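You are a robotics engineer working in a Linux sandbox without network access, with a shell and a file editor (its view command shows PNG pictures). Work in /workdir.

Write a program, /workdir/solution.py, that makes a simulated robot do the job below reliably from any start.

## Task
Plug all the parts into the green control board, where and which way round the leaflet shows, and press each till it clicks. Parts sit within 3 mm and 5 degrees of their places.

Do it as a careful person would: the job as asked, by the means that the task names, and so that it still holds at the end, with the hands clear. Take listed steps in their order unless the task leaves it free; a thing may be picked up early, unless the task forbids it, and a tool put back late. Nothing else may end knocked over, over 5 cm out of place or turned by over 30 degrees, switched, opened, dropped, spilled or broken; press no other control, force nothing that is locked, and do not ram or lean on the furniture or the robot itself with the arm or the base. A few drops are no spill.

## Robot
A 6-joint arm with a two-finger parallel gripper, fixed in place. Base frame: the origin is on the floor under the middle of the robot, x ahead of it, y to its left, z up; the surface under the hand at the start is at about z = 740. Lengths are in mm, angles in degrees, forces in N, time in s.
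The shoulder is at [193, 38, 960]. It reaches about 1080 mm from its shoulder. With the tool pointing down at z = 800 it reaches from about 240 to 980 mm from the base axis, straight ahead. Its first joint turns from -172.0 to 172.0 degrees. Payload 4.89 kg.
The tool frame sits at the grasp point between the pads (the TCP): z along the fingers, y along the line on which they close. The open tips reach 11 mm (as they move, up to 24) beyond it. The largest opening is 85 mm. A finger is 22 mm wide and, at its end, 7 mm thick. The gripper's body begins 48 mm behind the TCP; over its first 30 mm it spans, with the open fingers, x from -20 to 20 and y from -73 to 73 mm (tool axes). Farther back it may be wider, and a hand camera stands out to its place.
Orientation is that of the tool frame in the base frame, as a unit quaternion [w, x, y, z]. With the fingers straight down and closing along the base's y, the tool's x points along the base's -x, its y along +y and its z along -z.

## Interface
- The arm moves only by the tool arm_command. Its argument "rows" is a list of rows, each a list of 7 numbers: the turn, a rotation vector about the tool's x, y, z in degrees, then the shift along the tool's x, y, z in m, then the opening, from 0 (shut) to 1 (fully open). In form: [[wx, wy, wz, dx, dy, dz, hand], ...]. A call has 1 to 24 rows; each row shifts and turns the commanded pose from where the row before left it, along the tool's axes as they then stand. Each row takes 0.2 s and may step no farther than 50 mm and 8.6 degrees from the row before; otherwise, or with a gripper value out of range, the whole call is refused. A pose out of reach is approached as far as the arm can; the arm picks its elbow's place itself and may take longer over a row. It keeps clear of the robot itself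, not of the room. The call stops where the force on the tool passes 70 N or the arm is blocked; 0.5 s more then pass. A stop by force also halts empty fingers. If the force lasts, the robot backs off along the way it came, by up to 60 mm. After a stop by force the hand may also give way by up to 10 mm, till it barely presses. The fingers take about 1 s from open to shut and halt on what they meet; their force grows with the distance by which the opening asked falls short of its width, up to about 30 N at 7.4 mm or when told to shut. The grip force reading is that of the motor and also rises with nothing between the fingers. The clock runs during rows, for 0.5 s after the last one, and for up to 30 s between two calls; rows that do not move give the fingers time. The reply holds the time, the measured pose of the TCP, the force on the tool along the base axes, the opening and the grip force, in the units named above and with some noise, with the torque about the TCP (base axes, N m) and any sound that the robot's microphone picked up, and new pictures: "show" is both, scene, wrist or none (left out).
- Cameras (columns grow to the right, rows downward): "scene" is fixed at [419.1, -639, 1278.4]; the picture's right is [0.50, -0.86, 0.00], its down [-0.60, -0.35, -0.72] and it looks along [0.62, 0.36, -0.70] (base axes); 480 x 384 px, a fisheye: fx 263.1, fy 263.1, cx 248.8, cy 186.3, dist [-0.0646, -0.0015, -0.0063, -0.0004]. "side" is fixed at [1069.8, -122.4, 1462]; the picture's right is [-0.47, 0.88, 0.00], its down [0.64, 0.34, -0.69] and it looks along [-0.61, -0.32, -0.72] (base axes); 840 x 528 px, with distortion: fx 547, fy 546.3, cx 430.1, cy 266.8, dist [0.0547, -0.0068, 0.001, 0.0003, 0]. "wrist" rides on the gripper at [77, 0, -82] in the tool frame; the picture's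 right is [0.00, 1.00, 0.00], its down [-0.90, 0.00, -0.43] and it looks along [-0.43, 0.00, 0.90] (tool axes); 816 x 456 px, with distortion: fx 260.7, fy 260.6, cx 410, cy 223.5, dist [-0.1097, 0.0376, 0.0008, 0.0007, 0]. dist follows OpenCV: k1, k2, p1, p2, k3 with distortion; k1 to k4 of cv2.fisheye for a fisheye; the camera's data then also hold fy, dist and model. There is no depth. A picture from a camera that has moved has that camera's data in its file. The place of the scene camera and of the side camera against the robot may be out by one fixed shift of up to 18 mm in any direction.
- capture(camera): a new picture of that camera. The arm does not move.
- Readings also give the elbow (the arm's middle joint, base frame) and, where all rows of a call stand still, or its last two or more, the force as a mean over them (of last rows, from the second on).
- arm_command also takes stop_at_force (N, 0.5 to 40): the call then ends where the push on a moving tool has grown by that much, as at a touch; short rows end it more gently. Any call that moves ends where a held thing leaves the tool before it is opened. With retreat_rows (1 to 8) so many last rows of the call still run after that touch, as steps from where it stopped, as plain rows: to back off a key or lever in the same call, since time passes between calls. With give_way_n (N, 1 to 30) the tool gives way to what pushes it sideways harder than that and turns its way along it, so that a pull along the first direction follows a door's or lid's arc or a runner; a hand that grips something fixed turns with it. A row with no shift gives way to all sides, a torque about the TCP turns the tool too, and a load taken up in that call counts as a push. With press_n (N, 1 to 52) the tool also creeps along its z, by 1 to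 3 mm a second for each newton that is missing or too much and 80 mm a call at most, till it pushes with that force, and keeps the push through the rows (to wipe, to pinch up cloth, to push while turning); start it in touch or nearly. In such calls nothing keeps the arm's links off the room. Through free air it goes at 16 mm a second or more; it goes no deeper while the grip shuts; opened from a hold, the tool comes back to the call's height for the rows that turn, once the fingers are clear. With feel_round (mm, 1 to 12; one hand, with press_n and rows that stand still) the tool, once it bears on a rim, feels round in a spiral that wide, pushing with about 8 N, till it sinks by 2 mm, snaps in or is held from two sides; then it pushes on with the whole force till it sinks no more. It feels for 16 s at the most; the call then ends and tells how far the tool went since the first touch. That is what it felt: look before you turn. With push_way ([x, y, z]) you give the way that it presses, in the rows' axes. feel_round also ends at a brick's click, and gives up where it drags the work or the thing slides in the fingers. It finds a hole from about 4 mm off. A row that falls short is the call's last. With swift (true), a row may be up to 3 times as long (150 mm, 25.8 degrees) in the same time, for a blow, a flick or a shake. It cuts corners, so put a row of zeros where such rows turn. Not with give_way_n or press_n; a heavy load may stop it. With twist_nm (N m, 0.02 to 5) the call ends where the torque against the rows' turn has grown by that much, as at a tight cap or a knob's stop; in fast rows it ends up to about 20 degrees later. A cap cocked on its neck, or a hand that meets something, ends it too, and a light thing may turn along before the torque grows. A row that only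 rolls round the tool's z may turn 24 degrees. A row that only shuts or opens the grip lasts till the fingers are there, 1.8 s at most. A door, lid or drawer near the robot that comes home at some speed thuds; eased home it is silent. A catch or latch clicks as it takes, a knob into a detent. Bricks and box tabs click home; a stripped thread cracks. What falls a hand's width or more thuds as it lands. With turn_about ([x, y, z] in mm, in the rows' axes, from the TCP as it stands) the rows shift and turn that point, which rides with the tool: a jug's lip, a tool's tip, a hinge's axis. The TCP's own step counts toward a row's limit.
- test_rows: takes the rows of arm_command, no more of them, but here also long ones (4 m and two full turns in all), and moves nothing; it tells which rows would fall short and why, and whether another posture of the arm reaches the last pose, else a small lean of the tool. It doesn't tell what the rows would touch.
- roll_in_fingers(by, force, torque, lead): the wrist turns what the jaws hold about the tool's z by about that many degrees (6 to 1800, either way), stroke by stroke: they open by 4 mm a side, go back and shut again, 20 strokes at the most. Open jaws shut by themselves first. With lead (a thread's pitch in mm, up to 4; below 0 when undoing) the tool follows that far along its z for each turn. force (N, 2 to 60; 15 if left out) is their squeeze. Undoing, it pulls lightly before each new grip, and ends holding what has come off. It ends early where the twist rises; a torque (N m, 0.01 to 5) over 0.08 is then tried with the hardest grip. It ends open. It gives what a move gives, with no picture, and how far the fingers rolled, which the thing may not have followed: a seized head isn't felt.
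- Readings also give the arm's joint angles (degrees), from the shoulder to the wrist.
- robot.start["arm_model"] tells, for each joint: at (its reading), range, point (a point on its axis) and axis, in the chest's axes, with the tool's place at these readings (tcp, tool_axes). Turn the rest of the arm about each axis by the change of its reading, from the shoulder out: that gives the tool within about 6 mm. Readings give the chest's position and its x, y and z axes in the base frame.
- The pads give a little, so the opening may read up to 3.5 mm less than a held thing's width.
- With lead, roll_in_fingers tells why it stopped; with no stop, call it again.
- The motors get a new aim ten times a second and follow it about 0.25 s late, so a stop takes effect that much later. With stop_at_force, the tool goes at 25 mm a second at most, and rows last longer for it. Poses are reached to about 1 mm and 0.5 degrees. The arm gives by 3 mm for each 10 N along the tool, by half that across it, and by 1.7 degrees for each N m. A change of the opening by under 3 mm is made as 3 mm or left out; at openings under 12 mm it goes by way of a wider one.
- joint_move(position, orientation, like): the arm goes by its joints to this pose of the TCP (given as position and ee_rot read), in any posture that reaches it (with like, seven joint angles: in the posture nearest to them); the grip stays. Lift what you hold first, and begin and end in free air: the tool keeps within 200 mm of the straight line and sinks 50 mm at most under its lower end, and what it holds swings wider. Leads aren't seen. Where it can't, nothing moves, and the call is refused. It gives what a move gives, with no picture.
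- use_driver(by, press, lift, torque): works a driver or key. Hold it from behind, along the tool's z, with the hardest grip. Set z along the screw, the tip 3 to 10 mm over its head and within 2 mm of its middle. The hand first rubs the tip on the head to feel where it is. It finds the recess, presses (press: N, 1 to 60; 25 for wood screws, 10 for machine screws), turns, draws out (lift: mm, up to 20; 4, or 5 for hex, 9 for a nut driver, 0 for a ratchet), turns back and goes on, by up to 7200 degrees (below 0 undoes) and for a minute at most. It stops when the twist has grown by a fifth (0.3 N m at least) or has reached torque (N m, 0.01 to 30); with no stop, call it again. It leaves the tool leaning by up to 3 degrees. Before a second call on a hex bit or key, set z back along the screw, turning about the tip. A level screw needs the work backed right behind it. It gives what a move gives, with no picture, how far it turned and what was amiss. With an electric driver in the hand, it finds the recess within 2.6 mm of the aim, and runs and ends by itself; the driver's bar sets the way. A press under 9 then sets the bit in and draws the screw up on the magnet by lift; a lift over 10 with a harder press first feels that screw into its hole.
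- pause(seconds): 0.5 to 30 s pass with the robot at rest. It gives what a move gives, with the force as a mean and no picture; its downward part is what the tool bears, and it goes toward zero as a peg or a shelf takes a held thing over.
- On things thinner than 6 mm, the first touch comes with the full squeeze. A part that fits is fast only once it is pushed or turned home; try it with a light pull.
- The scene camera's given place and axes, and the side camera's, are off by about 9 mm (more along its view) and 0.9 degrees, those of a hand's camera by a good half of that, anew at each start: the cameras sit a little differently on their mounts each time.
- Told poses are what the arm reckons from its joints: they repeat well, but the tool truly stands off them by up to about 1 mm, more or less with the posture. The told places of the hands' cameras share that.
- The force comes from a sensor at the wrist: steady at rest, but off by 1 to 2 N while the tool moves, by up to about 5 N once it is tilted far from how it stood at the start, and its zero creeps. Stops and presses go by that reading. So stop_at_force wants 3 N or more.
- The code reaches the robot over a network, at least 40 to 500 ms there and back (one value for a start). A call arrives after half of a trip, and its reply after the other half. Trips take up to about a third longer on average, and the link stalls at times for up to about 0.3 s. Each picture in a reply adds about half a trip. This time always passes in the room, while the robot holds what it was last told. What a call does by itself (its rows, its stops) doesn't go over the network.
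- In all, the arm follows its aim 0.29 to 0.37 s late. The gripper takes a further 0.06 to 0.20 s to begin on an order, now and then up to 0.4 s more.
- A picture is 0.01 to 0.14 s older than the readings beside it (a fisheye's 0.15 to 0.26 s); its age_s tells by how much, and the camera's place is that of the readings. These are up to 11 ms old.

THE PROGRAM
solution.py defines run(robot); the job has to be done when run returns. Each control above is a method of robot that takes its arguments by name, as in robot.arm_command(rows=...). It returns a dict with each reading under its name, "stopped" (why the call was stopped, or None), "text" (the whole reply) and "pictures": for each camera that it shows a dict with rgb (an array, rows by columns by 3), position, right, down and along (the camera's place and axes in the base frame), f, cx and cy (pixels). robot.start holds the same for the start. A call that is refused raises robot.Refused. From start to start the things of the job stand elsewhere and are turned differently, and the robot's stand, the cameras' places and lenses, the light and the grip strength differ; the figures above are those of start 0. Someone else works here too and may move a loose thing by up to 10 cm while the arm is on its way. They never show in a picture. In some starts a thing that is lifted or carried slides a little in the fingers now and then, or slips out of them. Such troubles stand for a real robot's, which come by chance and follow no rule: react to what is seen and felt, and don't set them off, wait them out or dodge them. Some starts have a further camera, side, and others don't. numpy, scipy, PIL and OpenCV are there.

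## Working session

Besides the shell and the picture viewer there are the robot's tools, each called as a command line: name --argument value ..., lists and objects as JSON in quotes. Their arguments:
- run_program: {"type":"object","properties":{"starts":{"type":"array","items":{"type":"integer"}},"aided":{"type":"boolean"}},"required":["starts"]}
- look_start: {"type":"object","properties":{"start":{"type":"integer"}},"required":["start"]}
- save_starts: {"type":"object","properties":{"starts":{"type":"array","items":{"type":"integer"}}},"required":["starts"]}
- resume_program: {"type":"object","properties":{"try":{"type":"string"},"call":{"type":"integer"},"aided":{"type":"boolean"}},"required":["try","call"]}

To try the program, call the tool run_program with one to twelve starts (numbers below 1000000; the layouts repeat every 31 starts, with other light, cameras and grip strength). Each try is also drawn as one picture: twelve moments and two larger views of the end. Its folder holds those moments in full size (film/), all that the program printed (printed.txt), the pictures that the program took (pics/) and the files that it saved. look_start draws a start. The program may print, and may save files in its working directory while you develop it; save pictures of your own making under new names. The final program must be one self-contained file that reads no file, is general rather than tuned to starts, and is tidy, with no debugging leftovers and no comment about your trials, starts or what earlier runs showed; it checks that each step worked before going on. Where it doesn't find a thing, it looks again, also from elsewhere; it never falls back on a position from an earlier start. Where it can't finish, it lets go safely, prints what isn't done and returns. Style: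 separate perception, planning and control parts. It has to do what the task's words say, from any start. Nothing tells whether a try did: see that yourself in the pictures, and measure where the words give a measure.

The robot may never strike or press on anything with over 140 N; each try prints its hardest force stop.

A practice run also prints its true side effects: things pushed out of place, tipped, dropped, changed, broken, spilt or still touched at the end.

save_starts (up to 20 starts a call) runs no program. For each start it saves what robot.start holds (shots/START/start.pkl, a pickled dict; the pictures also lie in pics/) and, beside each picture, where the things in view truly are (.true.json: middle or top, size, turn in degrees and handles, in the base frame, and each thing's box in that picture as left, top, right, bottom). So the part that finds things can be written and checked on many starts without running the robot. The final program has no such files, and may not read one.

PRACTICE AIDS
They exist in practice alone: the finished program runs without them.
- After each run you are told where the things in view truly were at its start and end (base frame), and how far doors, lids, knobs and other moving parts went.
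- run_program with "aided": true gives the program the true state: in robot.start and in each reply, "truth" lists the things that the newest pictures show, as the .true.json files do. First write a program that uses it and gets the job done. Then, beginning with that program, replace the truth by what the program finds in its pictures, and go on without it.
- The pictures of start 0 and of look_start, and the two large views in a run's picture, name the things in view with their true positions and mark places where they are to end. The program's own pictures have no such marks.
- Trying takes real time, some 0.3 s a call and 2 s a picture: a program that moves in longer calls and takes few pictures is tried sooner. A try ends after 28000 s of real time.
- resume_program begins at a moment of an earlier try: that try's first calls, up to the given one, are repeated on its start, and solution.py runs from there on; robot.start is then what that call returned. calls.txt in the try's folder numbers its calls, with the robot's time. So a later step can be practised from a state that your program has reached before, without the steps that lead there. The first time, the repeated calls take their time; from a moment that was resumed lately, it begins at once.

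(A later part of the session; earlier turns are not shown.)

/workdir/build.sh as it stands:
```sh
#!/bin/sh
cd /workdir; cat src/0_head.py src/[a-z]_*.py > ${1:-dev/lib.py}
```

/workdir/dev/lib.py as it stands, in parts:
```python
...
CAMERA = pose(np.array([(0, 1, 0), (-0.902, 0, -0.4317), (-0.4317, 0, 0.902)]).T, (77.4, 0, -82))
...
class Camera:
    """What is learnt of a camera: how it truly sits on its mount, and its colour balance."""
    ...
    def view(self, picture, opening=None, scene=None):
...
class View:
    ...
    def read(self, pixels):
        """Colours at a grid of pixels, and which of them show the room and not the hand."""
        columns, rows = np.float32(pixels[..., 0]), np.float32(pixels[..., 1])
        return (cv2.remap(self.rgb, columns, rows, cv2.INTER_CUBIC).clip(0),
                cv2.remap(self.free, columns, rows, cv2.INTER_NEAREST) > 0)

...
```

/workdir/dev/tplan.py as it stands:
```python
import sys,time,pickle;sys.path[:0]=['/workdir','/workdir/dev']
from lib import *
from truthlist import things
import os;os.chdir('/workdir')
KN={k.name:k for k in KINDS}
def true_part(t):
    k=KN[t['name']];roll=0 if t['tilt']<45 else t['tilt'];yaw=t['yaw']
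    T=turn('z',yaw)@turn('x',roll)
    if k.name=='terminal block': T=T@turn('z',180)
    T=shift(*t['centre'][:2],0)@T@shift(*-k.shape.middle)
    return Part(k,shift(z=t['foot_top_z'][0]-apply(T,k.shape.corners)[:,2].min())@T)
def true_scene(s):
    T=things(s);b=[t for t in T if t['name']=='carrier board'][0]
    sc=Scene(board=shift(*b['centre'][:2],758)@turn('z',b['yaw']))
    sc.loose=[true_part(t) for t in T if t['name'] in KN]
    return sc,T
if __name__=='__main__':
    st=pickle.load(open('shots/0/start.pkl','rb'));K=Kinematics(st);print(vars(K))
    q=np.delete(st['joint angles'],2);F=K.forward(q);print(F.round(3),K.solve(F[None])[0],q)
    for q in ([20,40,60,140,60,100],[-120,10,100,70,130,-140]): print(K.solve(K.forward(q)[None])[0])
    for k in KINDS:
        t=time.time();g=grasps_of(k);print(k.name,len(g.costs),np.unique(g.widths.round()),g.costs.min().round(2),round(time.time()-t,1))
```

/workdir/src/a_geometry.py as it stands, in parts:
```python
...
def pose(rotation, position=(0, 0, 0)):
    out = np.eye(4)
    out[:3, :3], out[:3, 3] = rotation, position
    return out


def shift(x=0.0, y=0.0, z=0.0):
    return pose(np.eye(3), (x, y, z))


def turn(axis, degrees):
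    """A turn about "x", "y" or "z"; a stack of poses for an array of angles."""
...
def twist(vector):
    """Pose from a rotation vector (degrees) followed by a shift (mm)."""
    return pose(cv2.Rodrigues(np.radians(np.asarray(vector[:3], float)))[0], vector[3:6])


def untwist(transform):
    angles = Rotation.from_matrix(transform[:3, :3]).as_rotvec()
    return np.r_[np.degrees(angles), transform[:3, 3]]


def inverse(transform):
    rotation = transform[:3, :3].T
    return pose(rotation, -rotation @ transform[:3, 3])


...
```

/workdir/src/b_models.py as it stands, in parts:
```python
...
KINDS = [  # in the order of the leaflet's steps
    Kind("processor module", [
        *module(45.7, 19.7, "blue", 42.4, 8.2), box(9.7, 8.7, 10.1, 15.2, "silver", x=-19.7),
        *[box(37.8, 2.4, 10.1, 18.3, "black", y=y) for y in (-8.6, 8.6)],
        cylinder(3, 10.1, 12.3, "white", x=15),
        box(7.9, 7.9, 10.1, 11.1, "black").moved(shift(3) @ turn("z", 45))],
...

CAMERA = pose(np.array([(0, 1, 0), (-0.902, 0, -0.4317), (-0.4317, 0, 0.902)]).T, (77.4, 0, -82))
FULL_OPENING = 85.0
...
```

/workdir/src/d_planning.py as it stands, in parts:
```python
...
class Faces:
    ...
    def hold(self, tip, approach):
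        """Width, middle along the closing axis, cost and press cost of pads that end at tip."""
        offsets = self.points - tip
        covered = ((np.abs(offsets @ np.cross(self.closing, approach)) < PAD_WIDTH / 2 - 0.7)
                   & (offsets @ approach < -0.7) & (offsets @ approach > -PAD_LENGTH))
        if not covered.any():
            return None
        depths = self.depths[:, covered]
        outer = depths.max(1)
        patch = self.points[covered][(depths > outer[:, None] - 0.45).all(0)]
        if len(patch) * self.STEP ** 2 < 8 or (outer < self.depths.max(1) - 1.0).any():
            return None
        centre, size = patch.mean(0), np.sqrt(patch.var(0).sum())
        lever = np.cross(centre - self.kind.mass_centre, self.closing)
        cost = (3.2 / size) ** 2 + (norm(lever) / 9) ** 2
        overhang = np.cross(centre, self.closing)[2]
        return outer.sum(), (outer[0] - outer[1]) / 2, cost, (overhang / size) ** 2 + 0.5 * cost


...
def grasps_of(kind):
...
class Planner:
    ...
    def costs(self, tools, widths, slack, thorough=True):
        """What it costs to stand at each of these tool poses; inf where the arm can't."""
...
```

```bash
cd /workdir && df -h . | tail -1; ls runs/009_start0 runs/009_start0/pics | head -40; head -20 runs/009_start0/calls.txt; cat runs/009_start0/printed.txt | cut -c1-400 | head -70; python3 - <<'E'
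import sys;sys.path.insert(0,'dev')
from dbg import *
for s in range(0,31,3):
    st=pickle.load(open(f'shots/{s}/start.pkl','rb'));w,x,y,z=st['ee_rot']
    T=pose(Rotation.from_quat([x,y,z,w]).as_matrix(),st['position']);p=st['pictures']['wrist']
    v=Camera().view(p,85);print(s,untwist(inverse(T)@v.tool),p['f'],p['rgb'].shape,p['right'],p['position'])
E
```

```text
/dev/vda        252G  1.9G   80G   3% /
runs/009_start0:
calls.txt
film
film.png
log.pkl
pics
printed.txt
solution.py

runs/009_start0/pics:
069_wrist.json
069_wrist.png
072_wrist.json
072_wrist.png
1 1.6 s arm_command
2 2.5 s arm_command
3 7.2 s joint_move
4 8.5 s arm_command
5 9.9 s arm_command
6 11.2 s arm_command
7 11.3 s capture
8 12.7 s arm_command
9 12.8 s capture
10 14.0 s arm_command
11 18.3 s joint_move
12 19.7 s arm_command
13 20.6 s arm_command
14 21.6 s joint_move
15 22.6 s arm_command
16 23.7 s arm_command
17 25.9 s arm_command
18 26.8 s arm_command
19 27.8 s arm_command
20 29.7 s arm_command
jm [-49.8, 51.8, 0.0, 63.9, 115.8, 90.0, -56.5] [0.7  0.32] None
pre 0 0 t 23.7 d [-0.46  0.02  8.26] rot [ 0.   0.  -0.3] F [0.1 0.3 0.4] M [-0.04  0.01  0.01] 19.5
   >> ["stopped in row 8: the force on the tool changed by as much as was asked; the commanded pose now lies on the row's line, as far along as the tool got"]
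   guard t 25.9 d [-0.45  0.12  4.66] rot [ 0.   0.  -0.3] F [-0.5  0.3  1.3] M [-0.04 -0.02  0.01] 19.5
pre 0.5 0 t 27.8 d [ 0.91 -0.24  7.66] rot [0.  0.  0.3] F [0.1 0.2 1. ] M [-0.02  0.03  0.01] 19.5
   >> ["stopped in row 6: the force on the tool changed by as much as was asked; the commanded pose now lies on the row's line, as far along as the tool got"]
   guard t 29.7 d [ 1.04 -0.06  5.76] rot [0.  0.  0.3] F [-0.1  0.3  1.5] M [-0.03 -0.03  0.01] 19.5
pre -0.5 0 t 31.6 d [-0.42  0.42  7.86] rot [0.  0.  0.3] F [-0.1  0.   0.2] M [ 0.01 -0.01  0.  ] 19.5
   >> ["stopped in row 7: the force on the tool changed by as much as was asked; the commanded pose now lies on the row's line, as far along as the tool got"]
   guard t 33.6 d [-0.52  0.43  4.76] rot [0.  0.  0.3] F [-0.4 -0.1  0.7] M [ 0.03 -0.02  0.01] 19.5
pre 0 0.5 t 35.5 d [-0.46  0.02  7.56] rot [ 0.   0.  -0.2] F [ 0.3 -0.3 -0.1] M [0.05 0.04 0.  ] 19.5
   >> ["stopped in row 7: the force on the tool changed by as much as was asked; the commanded pose now lies on the row's line, as far along as the tool got"]
   guard t 37.5 d [-0.64  0.25  4.76] rot [ 0.   0.  -0.2] F [-0.  -0.4  0.8] M [0.06 0.02 0.01] 19.5
pre 0 -0.5 t 39.4 d [ 0.88 -0.54  7.76] rot [0.  0.  0.1] F [-0.   0.8  0. ] M [-0.11  0.01  0.01] 19.5
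   >> ["stopped in row 6: the force on the tool changed by as much as was asked; the commanded pose now lies on the row's line, as far along as the tool got"]
   guard t 41.1 d [ 0.69 -0.42  5.46] rot [0.  0.  0.3] F [-0.1  0.4  0.9] M [-0.02 -0.01  0.01] 19.5
pre 1 0 t 43.1 d [ 0.74 -0.83  8.56] rot [ 0.   0.  -0.3] F [-0.2  0.3  0.6] M [-0.03 -0.03  0.  ] 19.5
   >> ["stopped in row 7: the force on the tool changed by as much as was asked; the commanded pose now lies on the row's line, as far along as the tool got"]
   guard t 45.1 d [ 0.78 -0.53  5.46] rot [ 0.   0.  -0.3] F [-0.4 -0.1  0.5] M [ 0.02 -0.05  0.01] 19.5
pre 0 1 t 47.0 d [-0.05  0.98  7.86] rot [0.  0.  0.3] F [ 0.2 -0.1  0.5] M [0.02 0.02 0.01] 19.5
   >> ["stopped in row 6: the force on the tool changed by as much as was asked; the commanded pose now lies on the row's line, as far along as the tool got"]
   guard t 48.9 d [-0.14  0.99  5.36] rot [0.  0.  0.3] F [-0.5 -0.3  0.8] M [ 0.02 -0.07  0.01] 19.5
pre 1 0 t 50.8 d [1.3  0.41 7.26] rot [ 0.1 -0.  -0.3] F [-0.  -0.3  0.2] M [ 0.04 -0.    0.  ] 19.5
   >> ['the tool went since the first touch: [2.5, 0.9, -4.5]', 'stopped in row 2: it sank and bears again, or is held from two sides; the commanded pose is now the measured one']
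   feel t 62.3 d [-1.6  -0.24  0.86] rot [-0.1 -0.2 -0.2] F [0.4 0.5 2.8] M [0.01 0.01 0.  ] 19.5
   zero t 63.5 d [-1.6  -0.24  0.96] rot [-0.2 -0.2 -0.2] F [ 0.4 -0.1  1.2] M [-0.    0.05  0.01] 19.5
   up t 64.7 d [-1.58 -0.04 12.76] rot [-0.1 -0.2 -0.2] F [-0.  -0.2 -0.1] M [ 0.03  0.02 -0.02] 19.5
pre 0 1 t 65.6 d [-0.36  1.72  6.36] rot [-0.1 -0.2 -0.2] F [ 0.  -0.6  0.8] M [ 0.09 -0.    0.  ] 19.5
   >> ['the tool went since the first touch: [0.4, 2.5, -4.8]', 'stopped in row 2: it sank and bears again, or is held from two sides; the commanded pose is now the measured one']
   feel t 74.1 d [-0.76 -0.75  1.06] rot [ 0.1  0.5 -0.2] F [ 0.2 -0.3  1.3] M [0.08 0.03 0.  ] 19.5
   zero t 75.3 d [-0.76 -0.75  1.06] rot [ 0.1  0.5 -0.2] F [ 0.5 -0.3  0.3] M [0.09 0.06 0.  ] 19.5
   up t 76.4 d [-0.66 -0.76 12.86] rot [ 0.1  0.5 -0.2] F [ 0.3  0.4 -0.1] M [-0.06  0.05 -0.01] 19.5
pre -1.5 -1 t 77.4 d [-1.49 -0.96  7.26] rot [ 0.2  0.2 -0.2] F [ 0.1 -0.1  0.8] M [ 0.01 -0.    0.01] 19.5
   >> ['the tool went since the first touch: [-0.8, 0.0, 0.2]', 'stopped in row 2: it sank and bears again, or is held from two sides; the commanded pose is now the measured one']
   feel t 83.3 d [-0.76 -0.75  1.16] rot [0.4 0.8 0.3] F [-1.5  0.4  1. ] M [ 0.09 -0.06 -0.03] 19.5
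   zero t 84.4 d [-0.76 -0.75  1.26] rot [0.4 0.8 0.3] F [-1.  -0.2  0.4] M [ 0.05 -0.06 -0.02] 19.5
   up t 85.6 d [-0.75 -0.65 12.86] rot [0.4 0.8 0.4] F [-0.  -0.1  0.4] M [ 0.01 -0.01 -0.01] 19.5
pre 2 2 t 86.6 d [2.59 1.97 6.86] rot [0.1 0.1 0.4] F [0.1 0.1 0.2] M [-0.02  0.    0.  ] 19.5
   >> ['the tool went since the first touch: [-1.4, -1.9, -6.0]', 'stopped in row 2: it sank and bears again, or is held from two sides; the commanded pose is now the measured one']
   feel t 90.8 d [ 3.93  3.82 -0.24] rot [ 0.1  0.1 -0.3] F [-0.1  0.4  1.7] M [ 0.03 -0.02  0.  ] 19.5
   zero t 92.0 d [ 3.93  3.82 -0.14] rot [ 0.1  0.1 -0.3] F [-0.1  0.3  0.5] M [-0.04 -0.01  0.  ] 19.5
   up t 93.2 d [ 4.24  3.88 10.86] rot [ 0.1  0.1 -0.3] F [0.  0.  0.3] M [0. 0. 0.] 19.5
   >> ['the tool went since the first touch: [0.7, 1.3, -5.1]', 'heard: snap', 'stopped in row 2: it sank and bears again, or is held from two sides; the commanded pose is now the measured one']
   feel t 101.4 d [-1.06 -0.71 -0.14] rot [ 0.3 -0.   0.3] F [ 0.1 -0.7  2. ] M [-0.01  0.05  0.  ] 19.5
grip 28 27.5 0.1 [0.0, 0.0, 0.2]
open t 103.4 d [-1.17 -0.8  -1.24] rot [ 0.3 -0.   0.3] F [0.  0.  0.2] M [0.   0.02 0.01] 27.5
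0 [-0.02  0.11  0.    0.3  -0.24 -0.1 ] 260.7 (456, 816, 3) [0. 1. 0.] [ 227.3 -370.6 1171.4]
3 [-0.04  0.15  0.   -0.19  0.85  0.3 ] 260.7 (456, 816, 3) [0. 1. 0.] [ 279.   520.7 1132.7]
6 [-0.01  0.22  0.11  0.36  0.42  0.34] 260.7 (456, 816, 3) [-0.  1.  0.] [ 391.8 -105.  1102.1]
9 [ 0.04  0.12  0.02 -0.03 -0.01  0.26] 260.7 (456, 816, 3) [-0.  1.  0.] [ 127.3 -408.4 1075.1]
12 [-0.01  0.17 -0.03 -0.52  0.55  0.47] 260.7 (456, 816, 3) [-0.  1. -0.] [ 384.6  -43.7 1127. ]
15 [-0.02  0.1  -0.03 -0.12  0.62  0.48] 260.7 (456, 816, 3) [-0.  1.  0.] [ 293.2 -327.2 1096.4]
18 [ 0.08  0.17  0.02 -0.46 -0.34  0.72] 260.7 (456, 816, 3) [ 0.  1. -0.] [ 345.4 -321.  1075.3]
21 [ 0.08  0.05  0.05 -0.43 -0.68  0.07] 260.7 (456, 816, 3) [ 0.  1. -0.] [ 431.5  -58.6 1078.1]
24 [ 0.07  0.03 -0.04 -0.96 -0.23  0.43] 260.7 (456, 816, 3) [0. 1. 0.] [ 192.6 -378.8 1073.8]
27 [ 0.09 -0.05 -0.03 -0.11 -0.29  0.28] 260.7 (456, 816, 3) [-0.  1. -0.] [ 519.2  136.  1119.4]
30 [ 0.02  0.07  0.05 -0.19 -0.4  -0.  ] 260.7 (456, 816, 3) [ 0.  1. -0.] [ 251.6 -527.2 1143.5]
```

```bash
cd /workdir && python3 - <<'E'
import sys;sys.path.insert(0,'dev')
from dbg import *
for r in ('007','008','009'):
    L=pickle.load(open(f'runs/{r}_start0/log.pkl','rb'))
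    for tag,T,g,p in L[:10]:
        v=Camera().view(p,85);print(r,tag,untwist(inverse(T)@v.tool),p['position'],p['right'])
E
cat start0/pics/000_wrist.json; cat runs/009_start0/pics/069_wrist.json; tail -5 runs/009_start0/printed.txt
```

```text
{"position": [227.3, -370.6, 1171.4], "right": [0.0021, 1.0, 0.0003], "down": [0.902, -0.002, 0.4317], "along": [0.4317, -0.0006, -0.902], "f": 260.7, "cx": 410.0, "cy": 223.5, "fy": 260.6, "dist": [-0.1097, 0.0376, 0.0008, 0.0007, 0], "model": "radial", "age_s": 0.034}{"position": [593.8, -523.6, 872.5], "right": [-0.1258, 0.9921, -0.0074], "down": [0.895, 0.1167, 0.4306], "along": [0.4281, 0.0475, -0.9025], "f": 260.7, "cx": 410.0, "cy": 223.5, "fy": 260.6, "dist": [-0.1097, 0.0376, 0.0008, 0.0007, 0], "model": "radial", "age_s": 0.038}   up t 93.2 d [ 4.24  3.88 10.86] rot [ 0.1  0.1 -0.3] F [0.  0.  0.3] M [0. 0. 0.] 19.5
   >> ['the tool went since the first touch: [0.7, 1.3, -5.1]', 'heard: snap', 'stopped in row 2: it sank and bears again, or is held from two sides; the commanded pose is now the measured one']
   feel t 101.4 d [-1.06 -0.71 -0.14] rot [ 0.3 -0.   0.3] F [ 0.1 -0.7  2. ] M [-0.01  0.05  0.  ] 19.5
grip 28 27.5 0.1 [0.0, 0.0, 0.2]
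open t 103.4 d [-1.17 -0.8  -1.24] rot [ 0.3 -0.   0.3] F [0.  0.  0.2] M [0.   0.02 0.01] 27.5Traceback (most recent call last):
  File "<stdin>", line 5, in <module>
ValueError: not enough values to unpack (expected 4, got 2)
```

```bash
cd /workdir && python3 - <<'E'
import sys;sys.path.insert(0,'dev')
from dbg import *
for r in ('008','009'):
    L=pickle.load(open(f'runs/{r}_start0/log.pkl','rb'))
    for tag,T,g,p in L[:10]:
        v=Camera().view(p,85);print(r,tag,untwist(inverse(T)@v.tool),p['position'],p['right'])
E
```

```text
008 held [ 0.01  0.1  -0.03 -0.67  0.41  0.33] [ 528.  -513.   854.4] [ 0.01 -1.   -0.  ]
008 lifted [-0.    0.1  -0.06 -0.87  0.35 -0.17] [ 528.  -513.2  914.8] [ 0.01 -1.    0.  ]
008 above [ 0.03  0.1  -0.04  0.19 -0.22  0.43] [ 593.4 -524.5  891.8] [-0.12  0.99 -0.  ]
008 in [-0.08  0.11 -0.03  0.11 -0.03  0.05] [ 593.3 -524.4  876.8] [-0.12  0.99 -0.  ]
008 after [-0.06  0.12 -0.01  0.15 -0.37  0.26] [ 592.5 -524.9  905. ] [-0.12  0.99 -0.  ]
008 held [-0.01  0.08 -0.04 -0.06  0.57  0.38] [ 434.2 -336.9  879.2] [-0.52 -0.85 -0.  ]
008 lifted [-0.01  0.04 -0.04 -0.27  0.81  0.18] [ 433.9 -336.7  939.5] [-0.52 -0.85 -0.  ]
008 above [ 0.04  0.06  0.01 -0.6  -0.37  0.73] [ 603.6 -440.7  813.7] [0.99 0.12 0.  ]
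008 in [-0.04  0.01 -0.07 -0.76 -0.52  0.33] [ 604.4 -439.8  793.3] [0.99 0.12 0.  ]
008 after [-0.04  0.22  0.01 -0.87 -0.58  0.74] [ 603.5 -440.7  826.4] [0.99 0.12 0.  ]
009 in [ 0.08  0.05 -0.    0.05 -0.07  0.39] [ 593.8 -523.6  872.5] [-0.13  0.99 -0.01]
009 after [-0.02  0.04 -0.01  0.16 -0.18 -0.11] [ 593.6 -523.6  912. ] [-0.13  0.99 -0.01]
```

```bash
cd /workdir && python3 - <<'E'
import sys;sys.path.insert(0,'dev')
from dbg import *
np.set_printoptions(precision=3)
D=[];E=[]
for s in range(31):
    st=pickle.load(open(f'shots/{s}/start.pkl','rb'));w,x,y,z=st['ee_rot']
    T=pose(Rotation.from_quat([x,y,z,w]).as_matrix(),st['position']);p=st['pictures']['wrist']
    v=Camera().view(p,85);D.append(untwist(inverse(T)@v.tool));
    m=st['arm_model'];T2=pose(np.array(m['tool_axes']).T,np.add(m['tcp'],st['chest position']))
    E.append(untwist(inverse(T2)@v.tool))
D=np.array(D);print(D.mean(0),D.std(0));E=np.array(E);print(E.mean(0),E.std(0))
C=twist(D.mean(0))@CAMERA;print(C, np.degrees(np.arcsin(C[0,2])))
print(m['tcp'],m['tool_axes'],st['position'],st['chest position'])
E
```

```text
[ 0.015  0.097  0.011 -0.443 -0.046  0.395] [0.062 0.064 0.055 0.43  0.41  0.392]
[ 0.001  0.096  0.001 -0.42   0.026  0.414] [0.05  0.051 0.051 0.425 0.367 0.386]
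[[ -0.     -0.903  -0.43   76.819]
 [  1.     -0.     -0.     -0.01 ]
 [  0.     -0.43    0.903 -81.736]
 [  0.      0.      0.      1.   ]] -25.47876792335339
[328.5, -527.0, 101.6] [[-1.0, 0.0005, 0.0003], [0.0005, 1.0, -0.0003], [-0.0003, -0.0003, -1.0]] [328.7, -526.9, 1061.4] [-0.0, -0.1, 960.1]
```

```bash
cd /workdir && python3 - <<'E'
p='src/b_models.py';s=open(p).read()
s=s.replace("CAMERA = pose(np.array([(0, 1, 0), (-0.902, 0, -0.4317), (-0.4317, 0, 0.902)]).T, (77.4, 0, -82))",
 'CAMERA = shift(76.8, 0, -81.7) @ turn("y", -25.5) @ turn("z", 90)  # in the frame of the tool')
open(p,'w').write(s)

p='src/d_planning.py';s=open(p).read()
old=s[s.index("        depths = self.depths[:, covered]\n"):s.index("        centre, size = patch.mean(0)")]
new='''        depths = self.depths[:, covered]
        outer = depths.max(1)
        patches = [self.points[covered][touching] for touching in depths > outer[:, None] - 0.45]
        low = np.max([patch.min(0) for patch in patches], 0) - 1.6
        high = np.min([patch.max(0) for patch in patches], 0) + 1.6
        patch = min((patch[((patch > low) & (patch < high)).all(1)] for patch in patches), key=len)
        if len(patch) * self.STEP ** 2 < 8 or (outer < self.depths.max(1) - 1.0).any():
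            return None
'''
s=s.replace(old,new)
open(p,'w').write(s)
E
./build.sh; python3 - <<'E'
import sys;sys.path.insert(0,'/workdir/dev')
from dbg import *
print(CAMERA)
for k in KINDS:
    t=time.time();g=grasps_of(k);print(k.name,len(g.costs),[(w,g.costs[g.widths.round()==w].min().round(1)) for w in np.unique(g.widths.round())],round(time.time()-t,1),[(r[2,:3].round(2).tolist(),round(t)) for r,t in k.rests])
E
python3 dev/t7.py 7 15 17 21 27
```

```text
[[  0.    -0.9   -0.43  76.8 ]
 [  1.     0.     0.     0.  ]
 [  0.    -0.43   0.9  -81.7 ]
 [  0.     0.     0.     1.  ]]
processor module 23186 [(np.float64(18.0), np.float64(0.1)), (np.float64(20.0), np.float64(0.3)), (np.float64(47.0), np.float64(1.7))] 4.5 [([-0.0, 0.0, -1.0], 49), ([0.0, 0.0, 1.0], 42), ([0.0, 1.0, -0.01], 8), ([0.0, -1.0, -0.01], 8)]
motor driver 23350 [(np.float64(16.0), np.float64(1.5)), (np.float64(17.0), np.float64(0.6)), (np.float64(18.0), np.float64(0.3)), (np.float64(21.0), np.float64(0.2)), (np.float64(22.0), np.float64(2.2)), (np.float64(24.0), np.float64(0.5))] 4.0 [([-0.0, 0.0, -1.0], 32), ([1.0, 0.0, -0.08], 29), ([0.0, 1.0, -0.04], 28), ([0.0, 0.0, 1.0], 28), ([0.0, -1.0, -0.04], 28), ([-0.99, 0.0, -0.13], 9)]
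radio module 15570 [(np.float64(16.0), np.float64(0.8)), (np.float64(18.0), np.float64(0.3)), (np.float64(30.0), np.float64(0.4))] 3.5 [([0.0, 0.0, 1.0], 37), ([-0.39, 0.0, -0.92], 24), ([0.0, 1.0, 0.0], 14), ([0.0, -1.0, 0.0], 13), ([0.99, 0.0, -0.12], 10), ([-0.89, 0.0, -0.45], 5), ([-0.88, -0.15, 0.45], 5)]
relay 28342 [(np.float64(15.0), np.float64(0.2)), (np.float64(17.0), np.float64(1.6)), (np.float64(19.0), np.float64(0.3)), (np.float64(22.0), np.float64(0.3))] 4.6 [([-0.0, 0.0, -1.0], 36), ([0.0, 1.0, 0.0], 34), ([0.0, 0.0, 1.0], 29), ([-1.0, 0.0, 0.0], 29)]
terminal block 26696 [(np.float64(13.0), np.float64(0.3)), (np.float64(20.0), np.float64(0.3)), (np.float64(21.0), np.float64(0.3))] 4.3 [([-0.0, 0.0, -1.0], 37), ([0.0, 1.0, -0.01], 26), ([0.0, -1.0, 0.0], 25), ([0.0, 0.0, 1.0], 18), ([-1.0, 0.0, 0.0], 16), ([1.0, 0.0, 0.0], 16)]
blade fuse 16398 [(np.float64(5.0), np.float64(0.2)), (np.float64(19.0), np.float64(0.7))] 2.9 [([0.0, 1.0, 0.0], 68), ([-0.0, 0.0, -1.0], 19), ([-1.0, 0.0, 0.0], 14)]
display module 27736 [(np.float64(18.0), np.float64(3.0)), (np.float64(19.0), np.float64(0.2)), (np.float64(28.0), np.float64(1.2)), (np.float64(30.0), np.float64(0.2)), (np.float64(39.0), np.float64(0.4)), (np.float64(40.0), np.float64(0.2))] 5.7 [([-0.0, 0.0, -1.0], 55), ([0.0, 0.0, 1.0], 45), ([0.0, 1.0, 0.0], 17), ([0.0, -1.0, 0.0], 14), ([-1.0, 0.0, -0.01], 12), ([1.0, 0.0, -0.01], 12)]
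buzzer 15070 [(np.float64(17.0), np.float64(0.5)), (np.float64(18.0), np.float64(1.1)), (np.float64(19.0), np.float64(0.9))] 2.5 [([-0.0, 0.0, -1.0], 52), ([0.0, 0.0, 1.0], 34), ([-0.95, 0.31, 0.0], 9), ([0.86, -0.28, 0.43], 4)]
distance sensor 15108 [(np.float64(14.0), np.float64(0.1)), (np.float64(45.0), np.float64(0.7))] 4.0 [([0.0, -1.0, 0.0], 55), ([0.0, 1.0, -0.0], 40), ([0.0, 0.17, -0.99], 30), ([0.99, 0.12, -0.0], 8), ([-0.99, 0.12, -0.0], 8), ([0.0, 0.0, 1.0], 7)]
speed knob 17200 [(np.float64(17.0), np.float64(0.3)), (np.float64(18.0), np.float64(0.6)), (np.float64(19.0), np.float64(0.4))] 3.0 [([0.0, 0.0, 1.0], 49), ([-0.0, 0.0, -1.0], 45), ([-0.95, 0.31, -0.0], 9)]
7 proc:xL 5>L 5 moto:xH 0>H 0 moto:yL 0>L 0 radi:xL 4>L 5[bench]xH65>L25(2.6,1.1,4.2) rela:xH45>L45 rela:xH60>L30 term:zL10>L10[bench]xH60>L30 term:xH55>L35(1.8,1.4,4.4) blad:xH60>L30(2.5,4.9,5.6) disp:yH 0>H 0 buzz:xL 0>L 0 dist:xH45>L45 spee:xL 0>L 0 53
15 proc:xL10>L10 moto:xH 0>H 0 moto:yH 0>H 0 radi:xL 4>L 5[bench]xH65>L25[bench]yL 5>L 5 rela:xL15>L15[bench]xH65>L25 rela:xL35>H55(2.2,1.3,5.5) term:xH45>L45(1.7,2.4,6.3) term:zL 0>L 0[bench]xH65>L25 blad:xH55>L35(2.3,5.4,6.6) disp:yH 0>H 0 buzz:xL10>L10 dist:xH55>L35 spee:xL 0>L 0 32
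17 proc:xL 5>L 5 moto:xH 0>H 0 moto:yH 0>H 0 radi:xH 1>L 0[bench]xH65>L25(2.6,1.1,4.3) rela:xH60>L30 rela:xH50>L40(2.2,1.2,4.3) term:zH15>H15[bench]xH60>L30 term:xH55>L35(2.1,1.4,4.4) blad:xH 0>H 0[bench]xH60>L30(2.5,4.9,5.6) disp:yH 0>H 0 buzz:xL 0>L 0 dist:xH55>L35 spee:xL 0>L 0 16
21 proc:xL30>L30 moto:xL 0>L 0 moto:yH 0>H 0 radi:xL41>H50[bench]yH 0>H 0 rela:xH50>L40 rela:xH45>L45(1.3,1.2,5.2) term:xL50>H40(3.0,1.4,3.7) term:xH50>L40(2.0,1.4,5.3) blad:xL 0>L 0[bench]xH60>L30(2.5,4.9,5.6) disp:yH 0>H 0 buzz:xL 0>L 0 dist:xL45>H45 spee:xL 0>L 0 15
27 proc:xL15>L15[bench]yL 0>L 0 moto:xH 0>H 0 moto:yL10>L10 radi:xL26>H65[bench]yL 0>L 0 rela:xH60>L30 rela:xH60>L30 term:xH60>L30 term:xH55>L35(2.1,1.4,4.4) blad:xL 0>L 0[bench]xH60>L30(2.6,4.9,5.6) disp:xL25>L25 buzz:xH40>H40 dist:xL25>H65[pocket]yL 0>L 0 spee:xL 0>L 0 16
```

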